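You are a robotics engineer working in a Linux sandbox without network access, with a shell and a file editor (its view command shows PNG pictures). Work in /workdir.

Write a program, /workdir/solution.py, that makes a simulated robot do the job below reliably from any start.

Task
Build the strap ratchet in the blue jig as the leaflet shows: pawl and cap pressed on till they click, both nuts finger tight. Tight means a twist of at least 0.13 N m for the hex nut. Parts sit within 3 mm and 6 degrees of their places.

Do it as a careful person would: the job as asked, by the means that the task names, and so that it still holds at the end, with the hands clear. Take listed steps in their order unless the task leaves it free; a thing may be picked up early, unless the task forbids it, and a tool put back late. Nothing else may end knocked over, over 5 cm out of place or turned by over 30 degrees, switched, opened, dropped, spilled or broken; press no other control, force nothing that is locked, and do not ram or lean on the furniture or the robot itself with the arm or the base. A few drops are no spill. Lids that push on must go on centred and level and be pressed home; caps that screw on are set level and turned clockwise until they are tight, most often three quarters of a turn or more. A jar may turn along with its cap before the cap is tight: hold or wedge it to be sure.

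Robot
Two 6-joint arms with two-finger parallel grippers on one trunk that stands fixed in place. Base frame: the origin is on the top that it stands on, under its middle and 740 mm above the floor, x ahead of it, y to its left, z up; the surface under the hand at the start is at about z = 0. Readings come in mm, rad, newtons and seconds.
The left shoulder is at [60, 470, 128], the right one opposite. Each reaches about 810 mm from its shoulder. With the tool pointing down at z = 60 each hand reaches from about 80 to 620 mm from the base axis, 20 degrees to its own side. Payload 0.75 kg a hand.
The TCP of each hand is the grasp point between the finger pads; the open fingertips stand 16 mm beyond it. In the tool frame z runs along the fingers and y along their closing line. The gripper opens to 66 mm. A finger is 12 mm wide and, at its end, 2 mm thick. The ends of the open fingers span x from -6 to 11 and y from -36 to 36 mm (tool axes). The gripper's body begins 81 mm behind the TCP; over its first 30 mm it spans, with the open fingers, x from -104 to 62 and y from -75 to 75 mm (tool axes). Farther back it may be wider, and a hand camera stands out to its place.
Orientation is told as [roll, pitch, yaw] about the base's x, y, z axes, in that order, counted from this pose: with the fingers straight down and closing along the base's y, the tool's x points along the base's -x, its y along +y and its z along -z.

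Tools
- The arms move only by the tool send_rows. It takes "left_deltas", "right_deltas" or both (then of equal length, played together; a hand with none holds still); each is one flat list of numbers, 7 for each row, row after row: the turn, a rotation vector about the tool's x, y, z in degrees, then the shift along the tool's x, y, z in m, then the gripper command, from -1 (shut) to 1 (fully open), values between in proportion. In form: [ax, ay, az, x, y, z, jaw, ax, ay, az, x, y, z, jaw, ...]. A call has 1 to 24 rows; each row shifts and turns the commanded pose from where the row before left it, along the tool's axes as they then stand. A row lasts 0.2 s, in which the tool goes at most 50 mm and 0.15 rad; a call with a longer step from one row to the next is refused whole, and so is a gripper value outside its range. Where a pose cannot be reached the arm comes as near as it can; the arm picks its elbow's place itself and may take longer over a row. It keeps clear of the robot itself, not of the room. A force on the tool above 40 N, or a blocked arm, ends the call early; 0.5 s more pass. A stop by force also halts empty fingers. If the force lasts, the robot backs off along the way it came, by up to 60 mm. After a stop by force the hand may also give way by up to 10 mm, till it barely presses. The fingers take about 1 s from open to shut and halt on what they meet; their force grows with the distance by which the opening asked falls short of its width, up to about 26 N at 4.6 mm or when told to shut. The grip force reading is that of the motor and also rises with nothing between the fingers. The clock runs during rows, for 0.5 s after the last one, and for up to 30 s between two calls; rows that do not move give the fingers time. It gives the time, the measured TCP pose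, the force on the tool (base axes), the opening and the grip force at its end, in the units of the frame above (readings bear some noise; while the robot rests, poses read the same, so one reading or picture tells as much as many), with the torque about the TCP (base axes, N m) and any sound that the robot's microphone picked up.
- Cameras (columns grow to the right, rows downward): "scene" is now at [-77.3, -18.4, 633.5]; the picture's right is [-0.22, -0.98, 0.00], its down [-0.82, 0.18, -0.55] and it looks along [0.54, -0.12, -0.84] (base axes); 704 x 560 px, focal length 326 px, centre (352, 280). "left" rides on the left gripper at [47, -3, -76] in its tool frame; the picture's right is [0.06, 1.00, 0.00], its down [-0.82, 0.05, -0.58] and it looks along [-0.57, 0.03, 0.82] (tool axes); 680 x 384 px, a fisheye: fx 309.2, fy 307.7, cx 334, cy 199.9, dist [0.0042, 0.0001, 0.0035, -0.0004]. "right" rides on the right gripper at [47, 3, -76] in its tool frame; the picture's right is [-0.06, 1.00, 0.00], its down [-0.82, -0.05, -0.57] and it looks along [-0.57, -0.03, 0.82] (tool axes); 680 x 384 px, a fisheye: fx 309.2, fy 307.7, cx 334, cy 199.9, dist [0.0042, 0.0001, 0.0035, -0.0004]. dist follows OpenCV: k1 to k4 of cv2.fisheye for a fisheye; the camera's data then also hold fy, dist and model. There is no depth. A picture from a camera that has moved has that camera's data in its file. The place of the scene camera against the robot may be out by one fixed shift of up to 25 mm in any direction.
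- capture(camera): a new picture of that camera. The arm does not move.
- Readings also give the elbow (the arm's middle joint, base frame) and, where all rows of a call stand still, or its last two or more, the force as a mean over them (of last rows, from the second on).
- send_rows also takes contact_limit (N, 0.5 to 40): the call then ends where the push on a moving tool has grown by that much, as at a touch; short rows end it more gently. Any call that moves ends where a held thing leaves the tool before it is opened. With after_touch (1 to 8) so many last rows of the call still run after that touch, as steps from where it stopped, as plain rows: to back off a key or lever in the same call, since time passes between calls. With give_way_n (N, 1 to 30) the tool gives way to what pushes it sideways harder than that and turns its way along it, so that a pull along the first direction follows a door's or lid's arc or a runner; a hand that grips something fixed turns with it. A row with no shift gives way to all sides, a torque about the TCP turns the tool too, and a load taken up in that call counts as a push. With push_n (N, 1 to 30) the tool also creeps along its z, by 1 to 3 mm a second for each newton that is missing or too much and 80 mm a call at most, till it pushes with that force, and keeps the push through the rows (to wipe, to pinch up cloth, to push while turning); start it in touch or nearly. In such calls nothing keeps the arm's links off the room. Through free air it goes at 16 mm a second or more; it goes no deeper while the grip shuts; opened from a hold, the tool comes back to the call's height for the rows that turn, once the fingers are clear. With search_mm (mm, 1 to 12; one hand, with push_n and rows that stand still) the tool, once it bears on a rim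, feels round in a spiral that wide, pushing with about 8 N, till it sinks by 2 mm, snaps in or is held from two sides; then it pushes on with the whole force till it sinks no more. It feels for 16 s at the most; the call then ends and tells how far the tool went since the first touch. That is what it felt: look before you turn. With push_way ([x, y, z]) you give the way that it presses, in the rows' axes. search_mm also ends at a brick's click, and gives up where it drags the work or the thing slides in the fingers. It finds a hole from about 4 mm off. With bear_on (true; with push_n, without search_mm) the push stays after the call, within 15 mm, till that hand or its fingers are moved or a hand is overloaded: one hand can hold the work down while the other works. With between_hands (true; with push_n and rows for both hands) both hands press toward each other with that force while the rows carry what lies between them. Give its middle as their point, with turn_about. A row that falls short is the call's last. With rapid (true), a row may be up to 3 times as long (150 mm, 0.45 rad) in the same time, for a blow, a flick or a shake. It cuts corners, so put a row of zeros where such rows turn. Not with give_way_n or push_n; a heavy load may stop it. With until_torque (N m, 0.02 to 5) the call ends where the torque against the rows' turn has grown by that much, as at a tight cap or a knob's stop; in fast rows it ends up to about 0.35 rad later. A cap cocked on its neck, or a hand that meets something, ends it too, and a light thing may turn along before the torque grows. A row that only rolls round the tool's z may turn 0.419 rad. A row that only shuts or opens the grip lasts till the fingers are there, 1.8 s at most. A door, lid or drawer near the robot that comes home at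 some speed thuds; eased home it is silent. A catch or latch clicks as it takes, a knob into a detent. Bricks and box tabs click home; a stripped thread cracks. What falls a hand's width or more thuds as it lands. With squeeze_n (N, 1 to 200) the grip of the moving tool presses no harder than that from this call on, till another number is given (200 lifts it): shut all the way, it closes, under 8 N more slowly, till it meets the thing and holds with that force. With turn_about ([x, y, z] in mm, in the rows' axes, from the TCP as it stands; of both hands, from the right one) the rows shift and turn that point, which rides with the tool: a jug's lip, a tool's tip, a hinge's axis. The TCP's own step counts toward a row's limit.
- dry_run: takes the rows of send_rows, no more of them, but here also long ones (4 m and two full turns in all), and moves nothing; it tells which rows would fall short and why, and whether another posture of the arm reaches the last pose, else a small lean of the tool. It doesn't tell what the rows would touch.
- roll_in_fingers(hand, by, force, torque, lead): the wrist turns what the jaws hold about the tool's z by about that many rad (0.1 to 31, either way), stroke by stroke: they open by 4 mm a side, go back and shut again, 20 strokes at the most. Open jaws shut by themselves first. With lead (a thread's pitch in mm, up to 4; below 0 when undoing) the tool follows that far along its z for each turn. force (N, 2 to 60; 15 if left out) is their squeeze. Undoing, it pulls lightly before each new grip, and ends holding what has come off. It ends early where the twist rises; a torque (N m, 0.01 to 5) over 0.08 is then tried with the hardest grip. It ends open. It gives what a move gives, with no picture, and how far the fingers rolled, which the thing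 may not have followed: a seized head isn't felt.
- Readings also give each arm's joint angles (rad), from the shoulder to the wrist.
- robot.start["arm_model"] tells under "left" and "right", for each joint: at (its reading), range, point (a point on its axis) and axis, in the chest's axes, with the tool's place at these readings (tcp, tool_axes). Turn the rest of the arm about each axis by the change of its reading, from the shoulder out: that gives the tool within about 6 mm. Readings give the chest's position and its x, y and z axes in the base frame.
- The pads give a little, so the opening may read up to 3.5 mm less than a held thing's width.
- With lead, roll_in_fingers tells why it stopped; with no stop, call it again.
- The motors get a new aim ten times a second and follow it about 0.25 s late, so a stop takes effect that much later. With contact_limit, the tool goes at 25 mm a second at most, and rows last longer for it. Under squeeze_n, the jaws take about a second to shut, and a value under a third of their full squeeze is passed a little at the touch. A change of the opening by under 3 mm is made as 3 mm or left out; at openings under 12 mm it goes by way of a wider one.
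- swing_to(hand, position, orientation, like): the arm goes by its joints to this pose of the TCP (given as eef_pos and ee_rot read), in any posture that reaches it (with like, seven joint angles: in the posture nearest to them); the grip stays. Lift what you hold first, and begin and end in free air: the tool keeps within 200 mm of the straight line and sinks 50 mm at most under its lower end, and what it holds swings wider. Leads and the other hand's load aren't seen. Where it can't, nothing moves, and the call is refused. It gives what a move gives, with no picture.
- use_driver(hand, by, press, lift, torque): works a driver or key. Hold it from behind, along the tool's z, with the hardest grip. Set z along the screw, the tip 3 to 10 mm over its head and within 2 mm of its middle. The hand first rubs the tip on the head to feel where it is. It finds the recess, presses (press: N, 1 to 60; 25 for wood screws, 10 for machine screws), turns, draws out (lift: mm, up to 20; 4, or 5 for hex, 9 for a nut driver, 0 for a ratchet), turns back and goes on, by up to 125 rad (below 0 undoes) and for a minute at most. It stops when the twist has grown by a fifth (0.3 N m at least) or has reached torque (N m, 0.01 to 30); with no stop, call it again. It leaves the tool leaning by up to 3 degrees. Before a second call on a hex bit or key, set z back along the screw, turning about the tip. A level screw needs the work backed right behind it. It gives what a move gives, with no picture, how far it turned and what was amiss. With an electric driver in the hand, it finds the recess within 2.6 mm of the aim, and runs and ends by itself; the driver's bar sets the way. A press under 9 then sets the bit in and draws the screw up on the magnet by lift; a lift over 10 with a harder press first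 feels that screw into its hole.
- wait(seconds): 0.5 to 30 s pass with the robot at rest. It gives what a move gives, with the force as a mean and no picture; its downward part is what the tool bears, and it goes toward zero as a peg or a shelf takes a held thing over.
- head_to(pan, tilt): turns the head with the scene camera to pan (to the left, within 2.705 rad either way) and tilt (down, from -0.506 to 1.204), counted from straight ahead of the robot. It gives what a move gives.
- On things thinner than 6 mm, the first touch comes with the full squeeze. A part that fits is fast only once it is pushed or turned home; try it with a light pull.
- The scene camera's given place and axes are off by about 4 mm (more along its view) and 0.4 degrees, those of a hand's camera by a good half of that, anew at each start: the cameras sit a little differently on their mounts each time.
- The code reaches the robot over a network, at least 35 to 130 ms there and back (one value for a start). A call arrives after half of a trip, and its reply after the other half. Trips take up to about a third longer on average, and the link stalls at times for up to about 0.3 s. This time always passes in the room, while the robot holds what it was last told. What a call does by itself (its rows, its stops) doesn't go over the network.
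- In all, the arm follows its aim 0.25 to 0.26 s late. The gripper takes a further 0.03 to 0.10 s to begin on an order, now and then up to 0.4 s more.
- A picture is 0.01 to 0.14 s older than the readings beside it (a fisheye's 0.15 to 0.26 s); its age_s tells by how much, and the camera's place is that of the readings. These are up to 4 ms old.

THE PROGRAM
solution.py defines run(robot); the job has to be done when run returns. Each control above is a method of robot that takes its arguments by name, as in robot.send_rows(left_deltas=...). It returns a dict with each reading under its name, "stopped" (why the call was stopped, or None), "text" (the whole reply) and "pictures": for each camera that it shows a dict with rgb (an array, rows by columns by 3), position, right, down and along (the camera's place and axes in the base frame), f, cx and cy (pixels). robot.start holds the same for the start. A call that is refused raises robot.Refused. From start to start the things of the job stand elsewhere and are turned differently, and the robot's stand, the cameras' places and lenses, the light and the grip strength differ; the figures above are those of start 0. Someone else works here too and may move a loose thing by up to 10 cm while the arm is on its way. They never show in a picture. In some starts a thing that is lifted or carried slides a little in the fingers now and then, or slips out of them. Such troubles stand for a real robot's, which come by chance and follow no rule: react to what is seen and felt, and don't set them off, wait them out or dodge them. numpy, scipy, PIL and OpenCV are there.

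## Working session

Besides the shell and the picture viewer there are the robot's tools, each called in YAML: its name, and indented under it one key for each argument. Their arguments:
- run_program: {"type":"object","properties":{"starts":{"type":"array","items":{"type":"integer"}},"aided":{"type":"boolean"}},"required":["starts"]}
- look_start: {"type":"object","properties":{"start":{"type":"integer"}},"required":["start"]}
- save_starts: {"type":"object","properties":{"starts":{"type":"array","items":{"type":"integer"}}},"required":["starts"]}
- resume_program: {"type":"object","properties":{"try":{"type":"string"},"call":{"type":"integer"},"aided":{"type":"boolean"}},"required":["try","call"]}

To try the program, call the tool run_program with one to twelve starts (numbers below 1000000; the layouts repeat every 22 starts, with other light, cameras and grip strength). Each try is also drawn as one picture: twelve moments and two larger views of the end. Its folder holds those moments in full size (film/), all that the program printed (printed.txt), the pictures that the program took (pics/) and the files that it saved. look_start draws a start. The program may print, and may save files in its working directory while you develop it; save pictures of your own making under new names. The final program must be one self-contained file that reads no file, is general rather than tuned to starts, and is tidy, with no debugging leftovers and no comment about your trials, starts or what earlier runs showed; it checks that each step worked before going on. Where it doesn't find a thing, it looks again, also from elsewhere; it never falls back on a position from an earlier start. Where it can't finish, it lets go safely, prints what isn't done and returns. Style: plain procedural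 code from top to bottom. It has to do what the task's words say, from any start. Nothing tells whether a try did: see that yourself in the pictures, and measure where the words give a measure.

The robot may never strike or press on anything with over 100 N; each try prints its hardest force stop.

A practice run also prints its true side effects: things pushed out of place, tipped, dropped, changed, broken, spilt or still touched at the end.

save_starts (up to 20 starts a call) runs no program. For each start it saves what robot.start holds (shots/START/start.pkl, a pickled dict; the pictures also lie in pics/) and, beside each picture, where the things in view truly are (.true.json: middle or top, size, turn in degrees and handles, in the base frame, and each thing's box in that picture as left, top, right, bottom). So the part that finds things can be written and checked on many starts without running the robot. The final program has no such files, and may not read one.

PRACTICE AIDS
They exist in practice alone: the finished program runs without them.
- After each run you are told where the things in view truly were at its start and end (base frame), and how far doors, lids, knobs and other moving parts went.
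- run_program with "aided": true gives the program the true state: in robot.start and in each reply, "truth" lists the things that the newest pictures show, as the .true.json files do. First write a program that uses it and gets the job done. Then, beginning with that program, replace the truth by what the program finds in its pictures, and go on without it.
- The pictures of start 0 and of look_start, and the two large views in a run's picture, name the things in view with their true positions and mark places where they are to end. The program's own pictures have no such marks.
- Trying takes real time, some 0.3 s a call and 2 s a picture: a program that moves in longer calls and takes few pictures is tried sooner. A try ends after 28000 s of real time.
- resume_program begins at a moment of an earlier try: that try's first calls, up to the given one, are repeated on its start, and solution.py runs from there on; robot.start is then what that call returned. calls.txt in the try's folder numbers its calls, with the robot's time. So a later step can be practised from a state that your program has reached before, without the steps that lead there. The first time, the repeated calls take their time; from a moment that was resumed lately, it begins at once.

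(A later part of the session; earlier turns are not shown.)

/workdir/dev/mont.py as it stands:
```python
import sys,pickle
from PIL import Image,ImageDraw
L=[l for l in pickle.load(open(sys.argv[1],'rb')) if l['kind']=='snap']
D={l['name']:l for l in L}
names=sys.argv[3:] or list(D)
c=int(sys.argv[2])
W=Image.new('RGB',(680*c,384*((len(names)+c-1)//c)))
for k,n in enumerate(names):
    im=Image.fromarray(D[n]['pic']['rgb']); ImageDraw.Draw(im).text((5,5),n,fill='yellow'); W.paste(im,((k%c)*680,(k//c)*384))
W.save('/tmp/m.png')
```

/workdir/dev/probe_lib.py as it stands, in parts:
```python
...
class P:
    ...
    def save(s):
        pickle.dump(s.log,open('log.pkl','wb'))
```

View /tmp/m1.png

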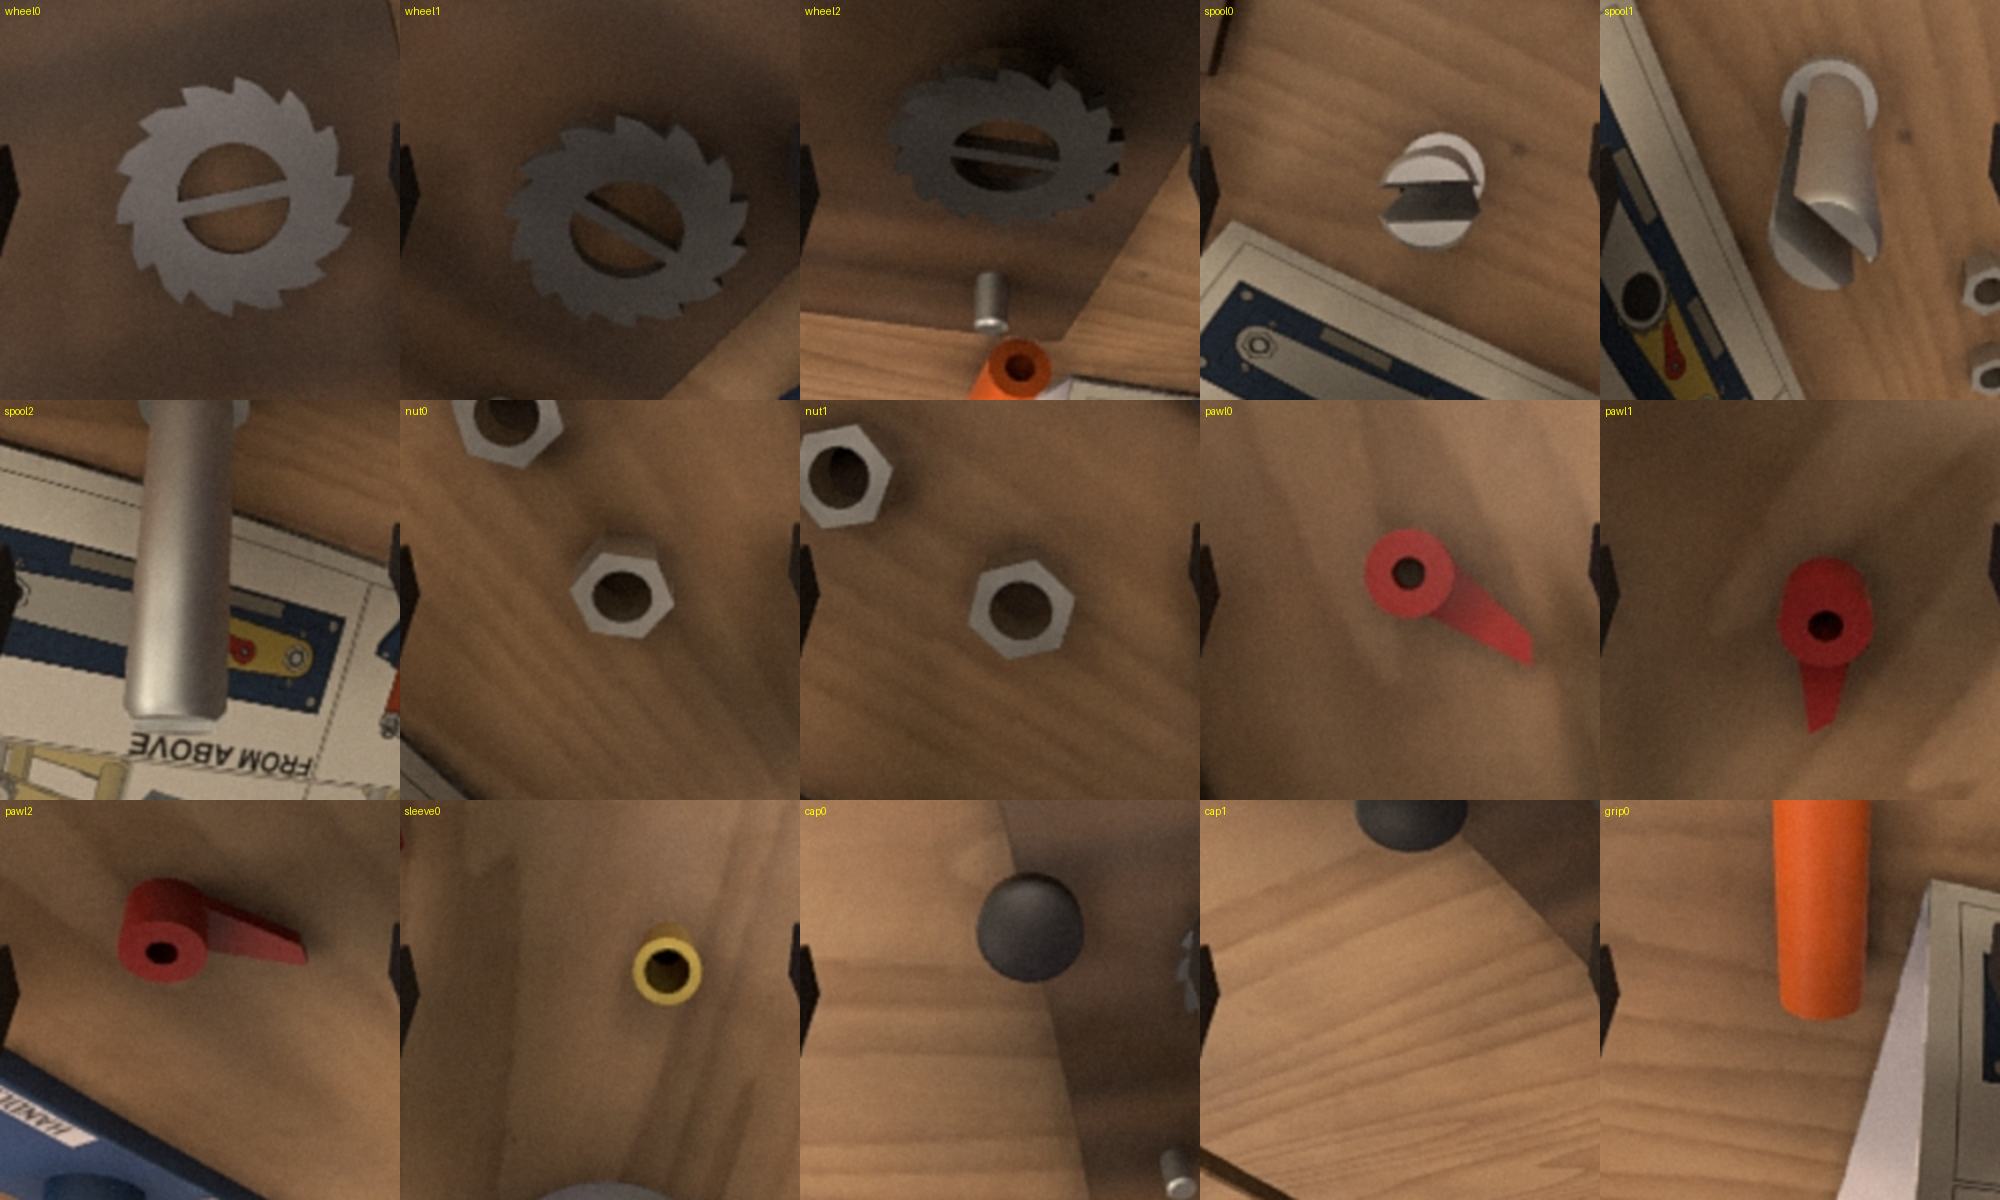

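View /tmp/m.png

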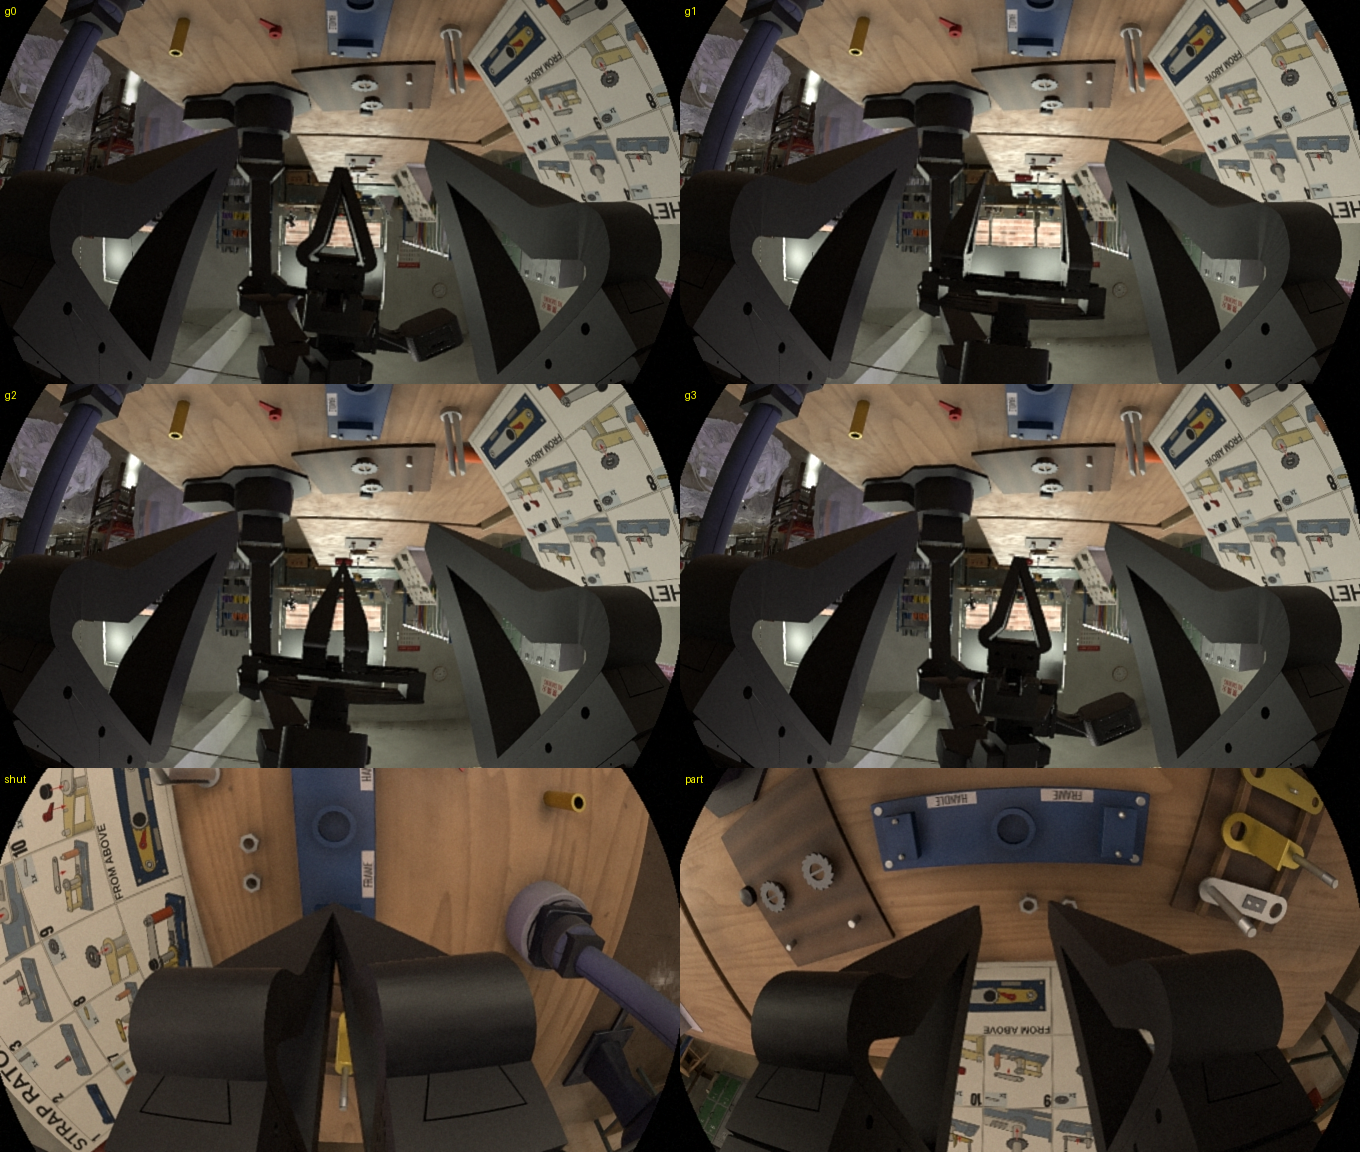

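```bash
cd /workdir/runs/006_start0; python3 - <<'E'
import pickle
L=pickle.load(open('log.pkl','rb'))
for l in L:
    if l['kind']=='go' and abs(l['r']['clock']-44.1)<0.06: print(l['r']['text']); print([k for k in l['r']])
from PIL import Image,ImageDraw
D={l['name']:l for l in L if l['kind']=='snap'}
W=Image.new('RGB',(1500,1000))
for k,n in enumerate(['leafA','leafB','leafC','leafD']):
    W.paste(Image.fromarray(D[n]['pic']['rgb']).rotate(180).crop((190,160,520,380)).resize((750,500),Image.LANCZOS),((k%2)*750,(k//2)*500))
W.save('/tmp/m.png')
E
```

```text
clock: 44.1
left_eef_pos: [248.4, 331.5, 260.2]
left_ee_rot: [-0.005, 0.0, 0.002]
left_force: [2.4, -0.7, 0.4]
left_wrist_torque: [0.0, -0.01, 0.0]
left_width: 66.0
left_gripper_force: 0.1
left_joint angles: [0.63, -0.41, 0.0, 1.871, 0.005, 1.677, 0.632]
left_elbow: [8.0, 508.1, 427.1]
right_eef_pos: [15.8, -153.8, 137.5]
right_ee_rot: [-0.018, 0.296, 1.787]
right_force: [0.1, 1.9, 4.2]
right_wrist_torque: [-0.25, -0.06, 0.03]
right_width: 66.0
right_gripper_force: 0.1
right_joint angles: [1.731, 0.11, 0.0, 1.772, -0.035, 1.557, -0.054]
right_elbow: [44.9, -379.0, 419.9]
right hand out of reach, approached as far as the arm can: row 1 (row 1: the arm would meet the robot's body; short by 19.0 mm and 0.0 rad)
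right joints allow a turn about the tool's z of: [2.967, -2.967]
chest position: [0.1, 0.0, 128.2]
chest axes: [[1.0, 0.0, 0.0], [0.0, 1.0, 0.0], [0.0, 0.0, 1.0]]
head pan, tilt: [-0.218, 0.99]
['stopped', 'text', 'clock', 'left_eef_pos', 'left_ee_rot', 'left_force', 'left_wrist_torque', 'left_width', 'left_gripper_force', 'left_joint angles', 'left_elbow', 'right_eef_pos', 'right_ee_rot', 'right_force', 'right_wrist_torque', 'right_width', 'right_gripper_force', 'right_joint angles', 'right_elbow', 'right hand out of reach, approached as far as the arm can', "right joints allow a turn about the tool's z of", 'chest position', 'chest axes', 'head pan, tilt', 'truth']
```

View /tmp/m.png

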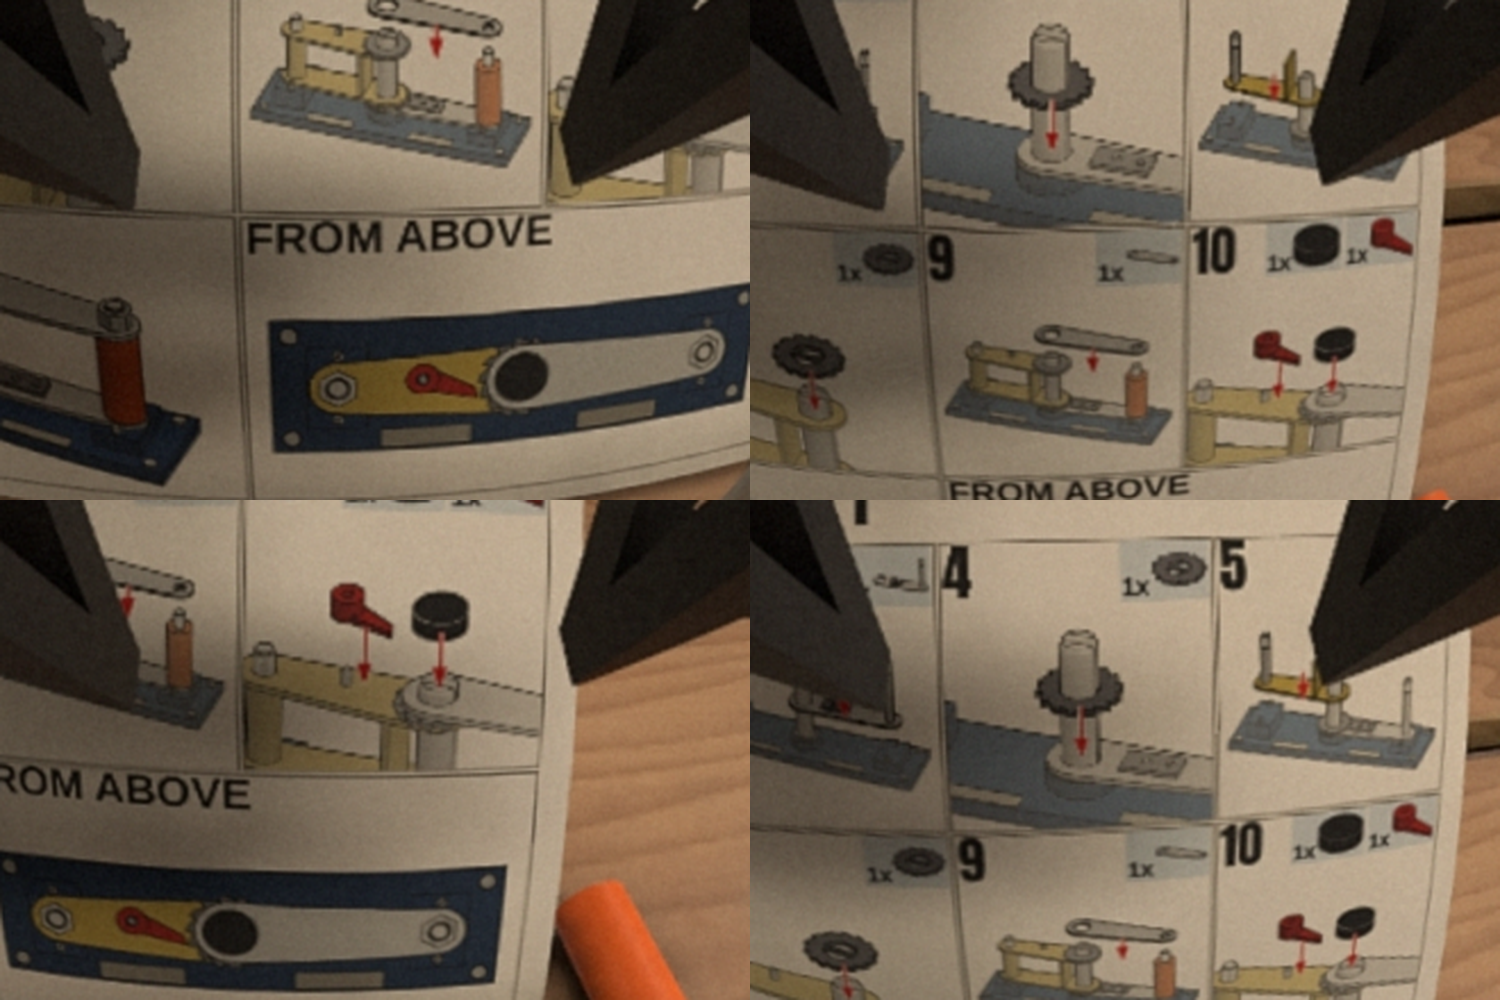

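```bash
cd /workdir
cat > dev/cam.py <<'E'
import numpy as np,cv2,pickle
def load(run): return {l['name']:l for l in pickle.load(open(f'/workdir/runs/{run}/log.pkl','rb')) if l['kind']=='snap'}
def camT(c):
    R=np.array([c['right'],c['down'],c['along']]).T; U,_,V=np.linalg.svd(R); T=np.eye(4); T[:3,:3]=U@V; T[:3,3]=c['position']; return T
def pix(c,X):
    if c.get('model')!='fisheye': return X[...,:2]/X[...,2:]*c['f']+[c['cx'],c['cy']]
    r=np.hypot(X[...,0],X[...,1])+1e-9; t=np.arctan2(r,X[...,2]); k=c['dist']; t2=t*t
    s=t*(1+t2*(k[0]+t2*(k[1]+t2*(k[2]+t2*k[3]))))/r
    return np.stack([c['cx']+c['f']*s*X[...,0],c['cy']+c['fy']*s*X[...,1]],-1)
def ortho(c,cen,yaw,w,h,s,T=None):
    T=camT(c) if T is None else T
    a,b=np.meshgrid(np.arange(-w/2,w/2,1/s),-np.arange(-h/2,h/2,1/s)); cs,sn=np.cos(np.radians(yaw)),np.sin(np.radians(yaw))
    P=np.stack([cen[0]+a*cs-b*sn,cen[1]+a*sn+b*cs,0*a+cen[2]],-1)
    uv=pix(c,(P-T[:3,3])@T[:3,:3]).astype('f')
    im=cv2.remap(c['rgb'],uv[...,0],uv[...,1],cv2.INTER_CUBIC)
    im=(255*(im/255.)**0.7).astype('uint8')
    for x in np.arange(-w//20*10,w/2,10):
        u=int((x+w/2)*s); im[::4,max(u,0)]=(0,255,0); cv2.putText(im,str(int(x)),(u+1,10),0,0.33,(255,255,0))
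    for y in np.arange(-h//20*10,h/2,10):
        v=int((h/2-y)*s); im[min(v,len(im)-1),::4]=(0,255,0); cv2.putText(im,str(int(y)),(0,v-1),0,0.33,(255,255,0))
    return im
E
cd dev; python3 - <<'E'
from cam import *
from PIL import Image
A=load('005_start0');B=load('006_start0')
a=ortho(B['part']['pic'],[250,-92,12],-90,320,110,5)
b=ortho(A['jig1']['pic'],[250,-92,12],-90,320,110,5)
Image.fromarray(np.vstack([a,b])).save('/tmp/m.png')
E
```

```text
(no output)
```

View /tmp/m.png

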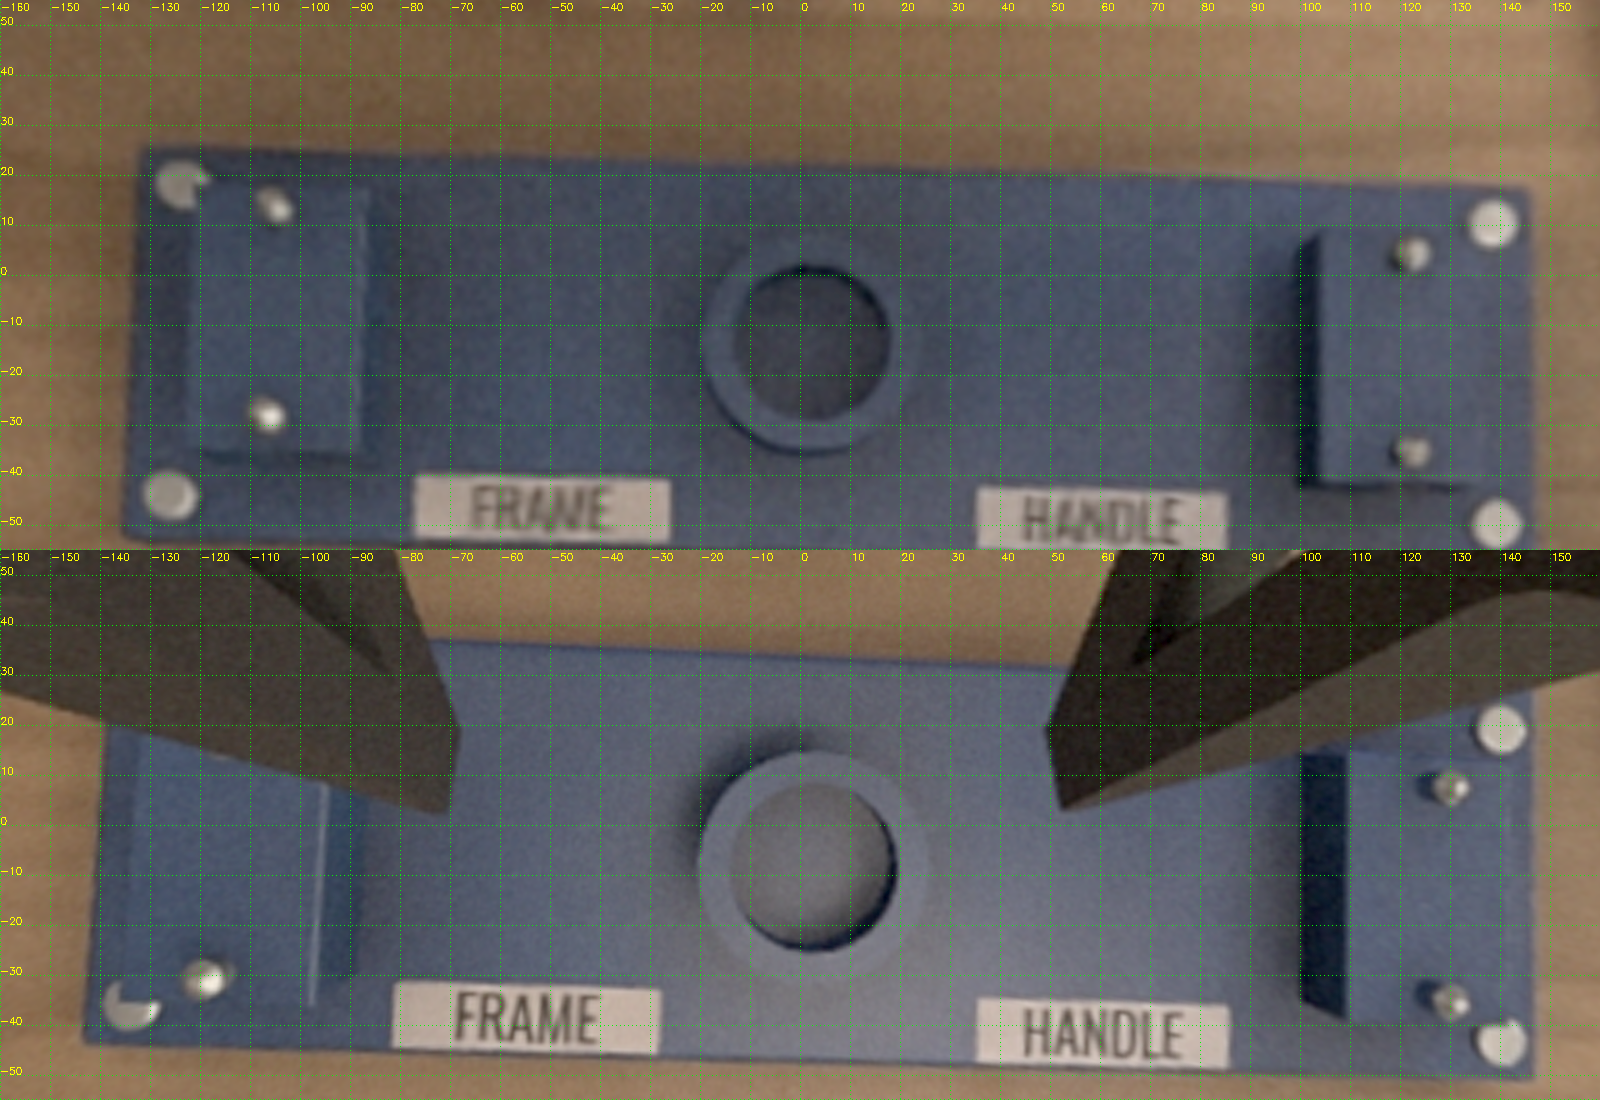

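```bash
cd /workdir/dev; cat > a_geom.py <<'E'
import cv2
import numpy as np
from scipy.spatial import ConvexHull
from scipy.spatial.transform import Rotation

# Lengths are in mm and angles in rad. A pose is a 4 x 4 matrix.

X, Y, Z = np.eye(3)


# ---------------------------------------------------------------- poses

def pose(position=(0, 0, 0), turn=(0, 0, 0)):
    """The pose with this position and this rotation (vector or matrix)."""
    T = np.eye(4)
    turn = np.asarray(turn, float)
    T[:3, :3] = turn if turn.ndim == 2 else cv2.Rodrigues(turn)[0]
    T[:3, 3] = position
    return T


def inv(T):
    return pose(-T[:3, :3].T @ T[:3, 3], T[:3, :3].T)


def apply(T, points):
    return np.asarray(points, float) @ T[:3, :3].T + T[:3, 3]


def turn_of(T):
    return Rotation.from_matrix(T[:3, :3]).as_rotvec()


def six(T):
    """Shift and rotation vector of a pose."""
    return np.r_[T[:3, 3], turn_of(T)]


def yaw_of(T):
    return np.arctan2(T[1, 0] - T[0, 1], T[0, 0] + T[1, 1])


def wrap(angle, period=2 * np.pi):
    return (angle + period / 2) % period - period / 2


def size(v):
    return np.linalg.norm(v, axis=-1)


def unit(v):
    return v / (size(v)[..., None] + 1e-12)


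def moved(T, shift):
    return pose(shift) @ T


# ---------------------------------------------------------------- shapes

def circle(r, x=0.0, y=0.0, n=32):
    a = np.arange(n) * 2 * np.pi / n
    return np.c_[x + r * np.cos(a), y + r * np.sin(a)]


def box(x0, x1, y0, y1):
    return np.array([[x0, y0], [x1, y0], [x1, y1], [x0, y1]], float)


def link(r0, r1, length):
    """The outline round two circles on the x axis."""
    a = np.arccos((r0 - r1) / length)
    big, small = np.linspace(a, 2 * np.pi - a, 21), np.linspace(-a, a, 17)
    return np.r_[np.c_[r0 * np.cos(big), r0 * np.sin(big)],
                 np.c_[length + r1 * np.cos(small), r1 * np.sin(small)]]


def segment(r, gap, side):
    """What is left of a disc on one side of a slot along x."""
    a = np.arcsin(gap / 2 / r)
    a = np.linspace(a, np.pi - a, 13)
    return side * np.c_[r * np.cos(a), r * np.sin(a)]


def level(outline, z):
    return np.c_[outline, np.full(len(outline), float(z))]


def hull(points, shrink=0.2):
    """The bounding planes of the convex hull, drawn in a little."""
    planes = np.unique(ConvexHull(points).equations.round(4), axis=0)
    planes[:, -1] += shrink
    return planes


def line(a, b, faces=(0, 0, 0, 0, 0, 0)):
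    """Samples of an edge: point, tangent and, where the edge shows only as an outline, its two faces' normals."""
    n = max(1, int(size(b - a) / 2 + 0.37))
    points = a + (np.arange(n)[:, None] + 0.5) / n * (b - a)
    return np.c_[points, np.tile(np.r_[unit(b - a), faces], (n, 1))]


def loop(points):
    return np.vstack([line(a, b) for a, b in zip(points, np.roll(points, -1, 0))])


def prism(outline, z0, z1, holes=(), top=None, ends=(0, 1), paint="steel"):
    """An upright solid. top: its upper outline, where that differs; ends: which of its rims show as edges."""
    rims = level(outline, z0), level(outline if top is None else top, z1)
    edges = [loop(rims[i]) for i in ends]
    normals = unit(np.cross(np.roll(rims[0], -1, 0) - rims[0], rims[1] - rims[0]))
    for a, b, m, n in zip(*rims, normals, np.roll(normals, 1, 0)):
        edges.append(line(a, b, np.r_[m, n] * (m @ n > 0.85)))
    edges += [loop(level(hole, (z0, z1)[i])) for hole in holes for i in ends]
    corners = np.vstack(rims)
    return dict(corners=corners, planes=hull(corners), holes=[hull(hole, -0.2) for hole in holes],
                edges=np.vstack(edges), paint=paint)


def block(corners):
    """A convex solid that only hides what lies behind it."""
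    corners = np.array(corners, float)
    return dict(corners=corners, planes=hull(corners), holes=[], edges=np.zeros((0, 12)), paint="black")


def rod(r, z0, z1, x=0.0, y=0.0, chamfer=0.0, paint="steel"):
    """The solids of a round pin with a chamfered tip."""
    if not chamfer:
        return [prism(circle(r, x, y), z0, z1, paint=paint)]
    return [prism(circle(r, x, y), z0, z1 - chamfer, paint=paint),
            prism(circle(r, x, y), z1 - chamfer, z1, top=circle(r - chamfer, x, y), ends=(1,), paint=paint)]


def shape(solids, marks=()):
    """A part: its solids, and its edges together with those of flat marks on it."""
    return dict(solids=solids, edges=np.vstack([s["edges"] for s in solids] + [loop(m) for m in marks]),
                corners=np.vstack([s["corners"] for s in solids]))


def hidden(points, eye, things):
    """Which of the points the things, pairs of shape and pose, hide from the eye."""
    result = np.zeros(len(points), bool)
    for part, T in things:
        start = apply(inv(T), eye)
        rays = apply(inv(T), points) - start
        ways = unit(rays)
        for solid in part["solids"]:
            middle = (solid["corners"].min(0) + solid["corners"].max(0)) / 2
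            near = size(np.cross(ways, middle - start)) < size(solid["corners"] - middle).max()
            near = np.flatnonzero(near & ~result)
            if not len(near):
                continue
            planes = solid["planes"]
            rate = rays[near] @ planes[:, :3].T + 1e-12
            t = -(planes[:, :3] @ start + planes[:, 3]) / rate
            enter = np.where(rate < 0, t, 0).max(1).clip(0)
            leave = np.where(rate > 0, t, 1).min(1).clip(None, 1)
            hit = enter < leave
            for hole in solid["holes"]:
                a, b = (((start + k[:, None] * rays[near])[:, :2] @ hole[:, :2].T + hole[:, 2]).max(1) < 0
                        for k in (enter, leave))
                hit &= ~(a & b)
            result[near[hit]] = True
    return result


# ---------------------------------------------------------------- pictures

def camera_pose(picture):
    axes = np.array([picture["right"], picture["down"], picture["along"]], float).T
    return pose(picture["position"], Rotation.from_matrix(axes).as_matrix())


def pixels(picture, points):
    """Where points, given in the camera's axes, lie in the picture."""
    if picture.get("model") == "fisheye":
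        r = np.hypot(points[..., 0], points[..., 1]) + 1e-9
        a, k = np.arctan2(r, points[..., 2]), picture["dist"]
        scale = a * (1 + a * a * (k[0] + a * a * (k[1] + a * a * (k[2] + a * a * k[3])))) / r
    else:
        scale = 1 / np.maximum(points[..., 2], 1e-3)
    focal = [picture["f"], picture.get("fy", picture["f"])]
    return points[..., :2] * scale[..., None] * focal + [picture["cx"], picture["cy"]]


def sample(image, uv):
    """The image's values at these places; nothing outside it."""
    flat = uv.reshape(-1, 2).astype(np.float32)
    count = len(flat)
    flat = np.r_[flat, np.zeros((-count % 1024 or 1024, 2), np.float32)].reshape(-1, 1024, 2)
    values = cv2.remap(image, flat, None, cv2.INTER_LINEAR)
    return values.reshape(-1, *image.shape[2:])[:count].reshape(uv.shape[:-1] + image.shape[2:])


def in_picture(picture, uv, margin=4):
    height, width = picture["rgb"].shape[:2]
    inside = (uv > margin).all(-1) & (uv[..., 0] < width - 1 - margin) & (uv[..., 1] < height - 1 - margin)
    if picture.get("model") == "fisheye":
        inside &= size(uv - [picture["cx"], picture["cy"]]) < 322
    return inside


def prepare(picture):
    """Adds the picture's brightness and colour, on scales on which light and shade are alike."""
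    rgb = cv2.GaussianBlur(picture["rgb"].astype(np.float32), (0, 0), 0.6)
    red, green, blue = np.moveaxis(np.log(rgb + 0.25 * np.median(rgb) + 6), -1, 0)
    tones = np.dstack([(red + green + blue) / 3, 1.2 * (red - green), 1.2 * (green - blue)])
    return dict(picture, tones=tones.astype(np.float32))


def visible_edges(picture, part, T, others):
    """Points and tangents, in the part's axes, of the edges that show when it stands at T before the camera."""
    edges = part["edges"]
    sight = apply(inv(T), np.zeros(3)) - edges[:, :3]
    edges = edges[(sight * edges[:, 6:9]).sum(1) * (sight * edges[:, 9:12]).sum(1) <= 0]
    points = apply(T, edges[:, :3])
    keep = in_picture(picture, pixels(picture, points)) & (points[:, 2] > 10)
    keep &= size(np.cross(unit(points), edges[:, 3:6] @ T[:3, :3].T)) > 0.25
    edges, points = edges[keep], points[keep]
    edges = edges[~hidden(points, np.zeros(3), [(part, T)] + list(others))]
    return edges[:, :3], edges[:, 3:6]


def project_edges(picture, T, points, tangents):
    """The edge samples' places in the picture and their normals there."""
    uv = pixels(picture, apply(T, points))
    along = unit(pixels(picture, apply(T, points + 0.2 * tangents)) - uv)
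    return uv, along[:, ::-1] * [1, -1]


def edge_steps(picture, uv, normals, reach, keep=3):
    """Offsets along each normal, in pixels, and strengths of the strongest changes in the picture."""
    offsets = np.arange(-reach - 1, reach + 1.01, 0.5)
    across = uv[:, None] + offsets[:, None] * normals[:, None]
    along = (normals[:, ::-1] * [1, -1])[:, None]
    profile = sum(sample(picture["tones"], across + k * along) for k in (-1.5, -0.5, 0.5, 1.5)) / 4
    change = size(profile[:, 3:] - profile[:, :-3])
    before, here, after = change[:, :-2], change[:, 1:-1], change[:, 2:]
    peaks = np.where((here > before) & (here >= after), here, 0)
    places = offsets[1:-4] + 0.75 + 0.25 * (after - before) / np.maximum(2 * here - before - after, 1e-6)
    best = np.argsort(-peaks, 1)[:, :keep]
    return np.take_along_axis(places, best, 1), np.take_along_axis(peaks, best, 1)


def edge_weight(strength):
    return np.clip((strength - 0.03) / 0.12, 0, 1) * np.clip(strength / 0.4, 0.3, 1) ** 0.5


def edge_rates(picture, T, points, normals):
    """How far each sample moves along its normal for a small shift and turn of the part in its own axes."""
    base = pixels(picture, apply(T, points))
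    rates = np.stack([((pixels(picture, apply(T, points + 0.1 * axis)) - base) * normals).sum(1) / 0.1
                      for axis in (X, Y, Z)], 1)
    return np.c_[rates, np.cross(points, rates)]


def refine(picture, part, T, others, expected, doubt, reaches=(5, 3, 2)):
    """Fits the part's edges to the picture, from T. expected, doubt: the pose known beforehand and its
    covariance in the part's axes. Returns the pose, its covariance and the share of edges that were found."""
    firm = np.linalg.inv(doubt)
    total, found = firm, 0.0
    for reach in reaches:
        points, tangents = visible_edges(picture, part, T, others)
        if len(points) < 8:
            return T, doubt, 0.0
        uv, normals = project_edges(picture, T, points, tangents)
        places, strengths = edge_steps(picture, uv, normals, reach)
        rates, weights = edge_rates(picture, T, points, normals), edge_weight(strengths)
        off, step = six(inv(expected) @ T), np.zeros(6)
        for spread in np.geomspace(0.6 * reach, max(0.2 * reach, 0.5), 6):
            miss = places - (rates @ step)[:, None]
            odds = weights * np.exp(-0.5 * (miss / spread) ** 2)
            odds *= odds / (odds.sum(1, keepdims=True) + 0.05) / spread ** 2 * 0.3
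            total = firm + rates.T @ (odds.sum(1)[:, None] * rates)
            step += np.linalg.solve(total, rates.T @ (odds * miss).sum(1) - firm @ (off + step))
        T = T @ pose(step[:3], step[3:])
        found = ((np.abs(miss) < 1.0) & (strengths > 0.06)).any(1).mean()
    return T, np.linalg.inv(total), found
E
cat > viz.py <<'E'
from a_geom import *
from PIL import Image
def overlay(pic,things,others=(),s=3,crop=None,pad=20):
    im=(255*(pic['rgb']/255.)**0.7).astype('uint8'); im=cv2.resize(im,None,fx=s,fy=s,interpolation=cv2.INTER_CUBIC); U=[]
    for i,(part,T) in enumerate(things):
        p,t=visible_edges(pic,part,T,[x for j,x in enumerate(things) if j!=i]+list(others))
        if not len(p): continue
        uv=pixels(pic,apply(T,p)); U.append(uv)
        for u in (uv+0.5)*s-0.5: cv2.circle(im,tuple(int(round(x*8)) for x in u),8,[(0,255,0),(255,0,255),(0,255,255),(255,255,0),(255,60,60)][i%5],-1,cv2.LINE_AA,3)
    if crop is None and U:
        U=np.vstack(U); a=(U.min(0)-pad).clip(0).astype(int); b=(U.max(0)+pad).astype(int); crop=(a[0],a[1],b[0],b[1])
    return im[crop[1]*s:crop[3]*s,crop[0]*s:crop[2]*s] if crop else im
def tile(ims,width=1800,path='/tmp/m.png'):
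    x=y=h=0;P=[]
    for im in ims:
        if x+im.shape[1]>width and x: x=0;y+=h;h=0
        P.append((x,y));x+=im.shape[1]+4;h=max(h,im.shape[0]+4)
    W=Image.new('RGB',(max(p[0]+im.shape[1] for p,im in zip(P,ims)),y+h))
    for p,im in zip(P,ims): W.paste(Image.fromarray(im),p)
    W.save(path)
E
python3 - <<'E'
from a_geom import *
import cam
from PIL import Image
A=cam.load('005_start0');B=cam.load('006_start0')
# fingers at three openings, with pixel grid
ims=[]
for l in (B['cap1'],B['part']):
    im=(255*(l['pic']['rgb']/255.)**0.45).astype('uint8'); im=cv2.resize(im,None,fx=2.5,fy=2.5,interpolation=cv2.INTER_CUBIC)
    for x in range(0,680,20): im[::5,int(x*2.5)]=(0,255,0); cv2.putText(im,str(x),(int(x*2.5)+1,310),0,0.35,(255,255,0))
    for y in range(0,384,20): im[int(y*2.5),::5]=(0,255,0); cv2.putText(im,str(y),(0,int(y*2.5)-1),0,0.35,(255,255,0))
    ims.append(im[295:]); print(l['r']['right_width'])
Image.fromarray(np.vstack(ims)).save('/tmp/m.png')
import pickle
for s in range(0,12):
    d=pickle.load(open(f'../shots/{s}/start.pkl','rb'))
    for h in('left','right'):
        T=pose(d[h+'_eef_pos'],Rotation.from_euler('xyz',d[h+'_ee_rot']).as_matrix()@np.diag([-1.,1,-1])); p=d['pictures'][h]
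        C=inv(T)@camera_pose(p); print(C[:3,3].round(1),np.degrees(turn_of(C)).round(1),p['f'],p['cx'],p['cy'],end=' | ')
    print()
E
```

```text
66.0
23.0
[ 47.9  -2.9 -77.1] [-28.1 -26.5  83.6] 309.2 334.0 199.9 | [ 45.4   2.7 -76.1] [-26.8 -28.6  90.2] 309.2 334.0 199.9 | 
[ 47.   -4.2 -77.2] [-28.  -26.4  83.5] 309.2 334.0 199.9 | [ 46.9   4.6 -76.1] [-26.9 -28.6  90.1] 309.2 334.0 199.9 | 
[ 46.6  -1.7 -76.8] [-28.  -26.3  83.7] 309.2 334.0 199.9 | [ 47.8   1.6 -75.9] [-26.9 -28.4  90.3] 309.2 334.0 199.9 | 
[ 46.1  -2.4 -77.2] [-28.1 -26.4  83.6] 309.2 334.0 199.9 | [ 48.4   2.4 -76. ] [-26.9 -28.5  90.2] 309.2 334.0 199.9 | 
[ 46.2  -2.2 -77. ] [-28.1 -26.3  83.6] 309.2 334.0 199.9 | [ 48.3   1.8 -75.8] [-26.9 -28.4  90.2] 309.2 334.0 199.9 | 
[ 48.1  -2.6 -76.7] [-28.1 -26.5  83.5] 309.2 334.0 199.9 | [ 45.8   2.3 -76. ] [-26.8 -28.6  90.1] 309.2 334.0 199.9 | 
[ 46.2  -2.7 -76.5] [-28.1 -26.4  83.5] 309.2 334.0 199.9 | [ 48.    2.3 -75.8] [-26.9 -28.5  90.1] 309.2 334.0 199.9 | 
[ 47.8  -3.2 -76.7] [-28.1 -26.5  83.6] 309.2 334.0 199.9 | [ 45.3   3.1 -76.3] [-26.9 -28.4  90.2] 309.2 334.0 199.9 | 
[ 45.5  -2.6 -77.3] [-27.9 -26.4  83.6] 309.2 334.0 199.9 | [ 49.    2.8 -76. ] [-26.7 -28.6  90.2] 309.2 334.0 199.9 | 
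[ 48.1  -3.6 -77.1] [-28.1 -26.5  83.6] 309.2 334.0 199.9 | [ 45.4   3.7 -76.3] [-26.9 -28.6  90.3] 309.2 334.0 199.9 | 
[ 47.2  -1.5 -77. ] [-28.2 -26.4  83.7] 309.2 334.0 199.9 | [ 47.2   0.7 -76.2] [-27.  -28.5  90.3] 309.2 334.0 199.9 | 
[ 45.9  -2.4 -77. ] [-28.1 -26.3  83.7] 309.2 334.0 199.9 | [ 48.6   2.4 -75.7] [-26.9 -28.4  90.2] 309.2 334.0 199.9 | 
```

View /tmp/m.png

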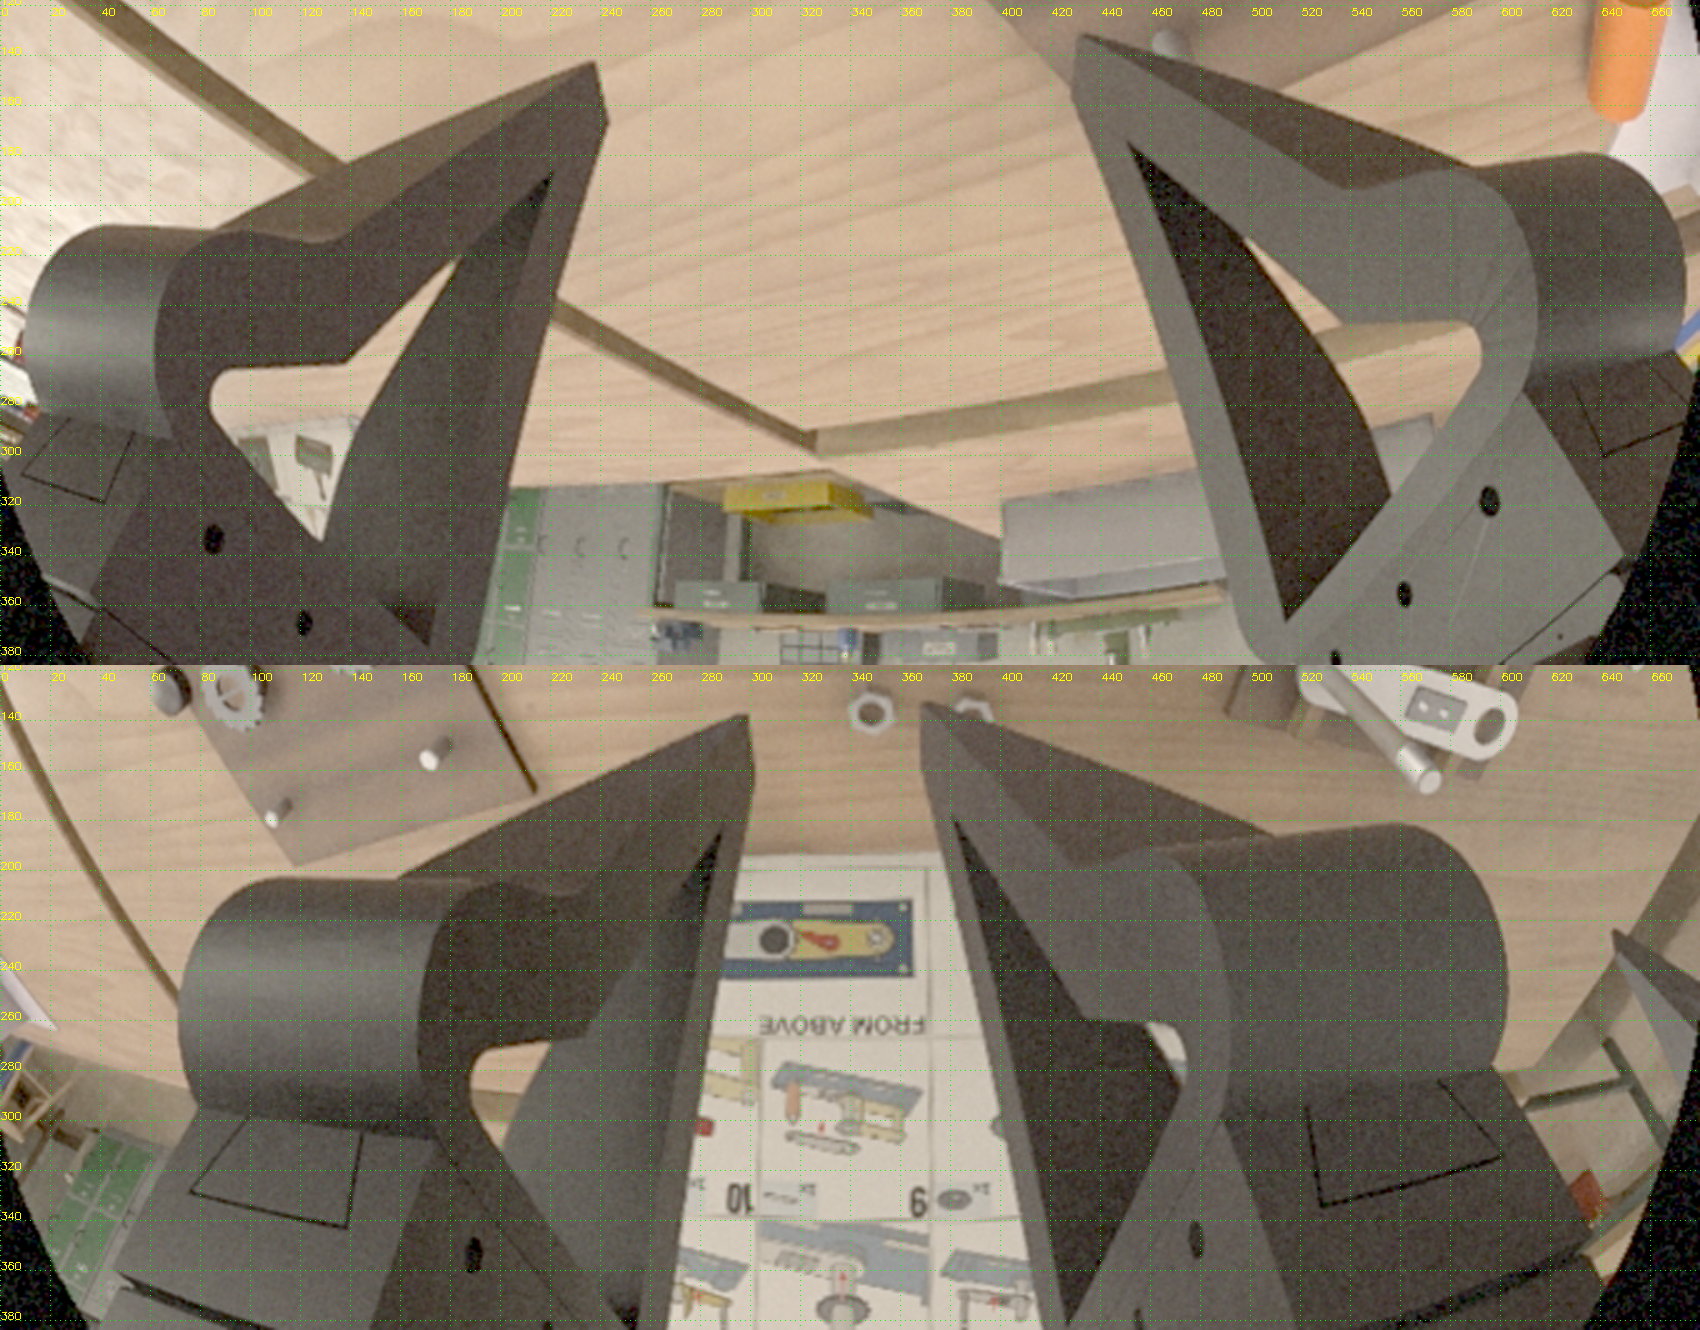

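```bash
cd /workdir/dev; python3 - <<'E'
from a_geom import *
import pickle
for h in('left','right'):
  for s in range(0,12):
    d=pickle.load(open(f'../shots/{s}/start.pkl','rb'))
    p=prepare(d['pictures'][h]); out=[]
    pts=[((232,200),(1,0.25)),((444,200),(1,-0.3)),((200,160),(0.45,1)),((480,148),(-0.35,1)),((205,320),(1,0.2)),((478,310),(1,-0.27)),((60,208),(0,1)),((620,182),(0,1))] if h=='right' else [((222,200),(1,0.3)),((437,200),(1,-0.25)),((190,143),(0.35,1)),((470,157),(-0.45,1)),((190,310),(1,0.27)),((463,320),(1,-0.2)),((50,180),(0,1)),((610,205),(0,1))]
    uv=np.array([a for a,b in pts],float); n=unit(np.array([b for a,b in pts],float))
    pl,st=edge_steps(p,uv,n,7,1); print(h,s,pl[:,0].round(1),d[h+'_width'])
E
```

```text
left 0 [-2.4 -1.2 -4.9 -4.1 -0.9  3.6  3.3 -3.5] 66.0
left 1 [ 3.1  1.   2.  -1.3  0.1  6.2  1.   3.8] 66.1
left 2 [-4.8 -6.   3.1  3.7 -1.  -1.1 -4.8  5.1] 66.0
left 3 [6.8 2.9 5.1 0.5 3.7 3.2 3.  1.4] 66.0
left 4 [ 2.4 -1.3  3.8  0.  -1.2  4.5  3.7  6. ] 66.0
left 5 [ 5.9  3.2 -1.3 -1.3  2.4  3.5 -1.7  6.3] 66.0
left 6 [ 1.7  0.7  0.6 -2.7 -2.4  6.6  0.3  2. ] 66.0
left 7 [ 0.3  6.8  4.9  0.2 -3.7  4.5 -1.  -7. ] 65.9
left 8 [-6.9 -5.  -0.7 -3.9 -6.4 -0.9 -2.3 -1.9] 65.9
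left 9 [ 5.4  1.1  1.5 -2.   2.6  6.6 -5.4 -1.2] 66.1
left 10 [ 2.8 -0.4  3.6  1.1 -0.7  4.2 -4.2  4.9] 66.0
left 11 [ 0.2  4.5  1.5 -2.3 -3.6  1.9 -2.4 -5.1] 66.0
right 0 [ 0.5  0.8 -3.7 -4.1 -3.5  2.3 -2.8 -1.9] 66.0
right 1 [-6.2  4.4  1.  -2.1  4.7  6.9  0.2 -1.7] 66.1
right 2 [-2.7  0.1 -0.8  1.  -6.4  1.8  6.7  0.8] 66.0
right 3 [ 4.4  5.9 -2.4 -4.2 -0.1  4.4  0.2  2.7] 66.0
right 4 [ 5.1  3.7 -2.4 -1.4 -6.8  6.1  5.3  3.5] 66.0
right 5 [-5.8  1.8 -6.2 -4.5 -3.5  4.3  5.3  4.1] 66.0
right 6 [-0.1  5.4  1.3  2.1 -4.3  5.2 -6.3  4.2] 66.0
right 7 [-0.5  6.1  5.8 -2.8 -1.2 -2.1 -6.5 -4.1] 65.9
right 8 [-5.9 -4.7 -5.2 -1.1  1.9 -3.1  2.2 -1.1] 65.9
right 9 [-1.3  2.8 -6.3 -0.6 -5.2 -1.   1.8  0.1] 66.1
right 10 [-2.9 -4.6 -2.6 -2.2 -6.9 -3.6 -6.9  2.7] 66.0
right 11 [ 4.5  1.4  4.1  3.2  1.3  3.6 -0.2 -4.9] 66.0
```

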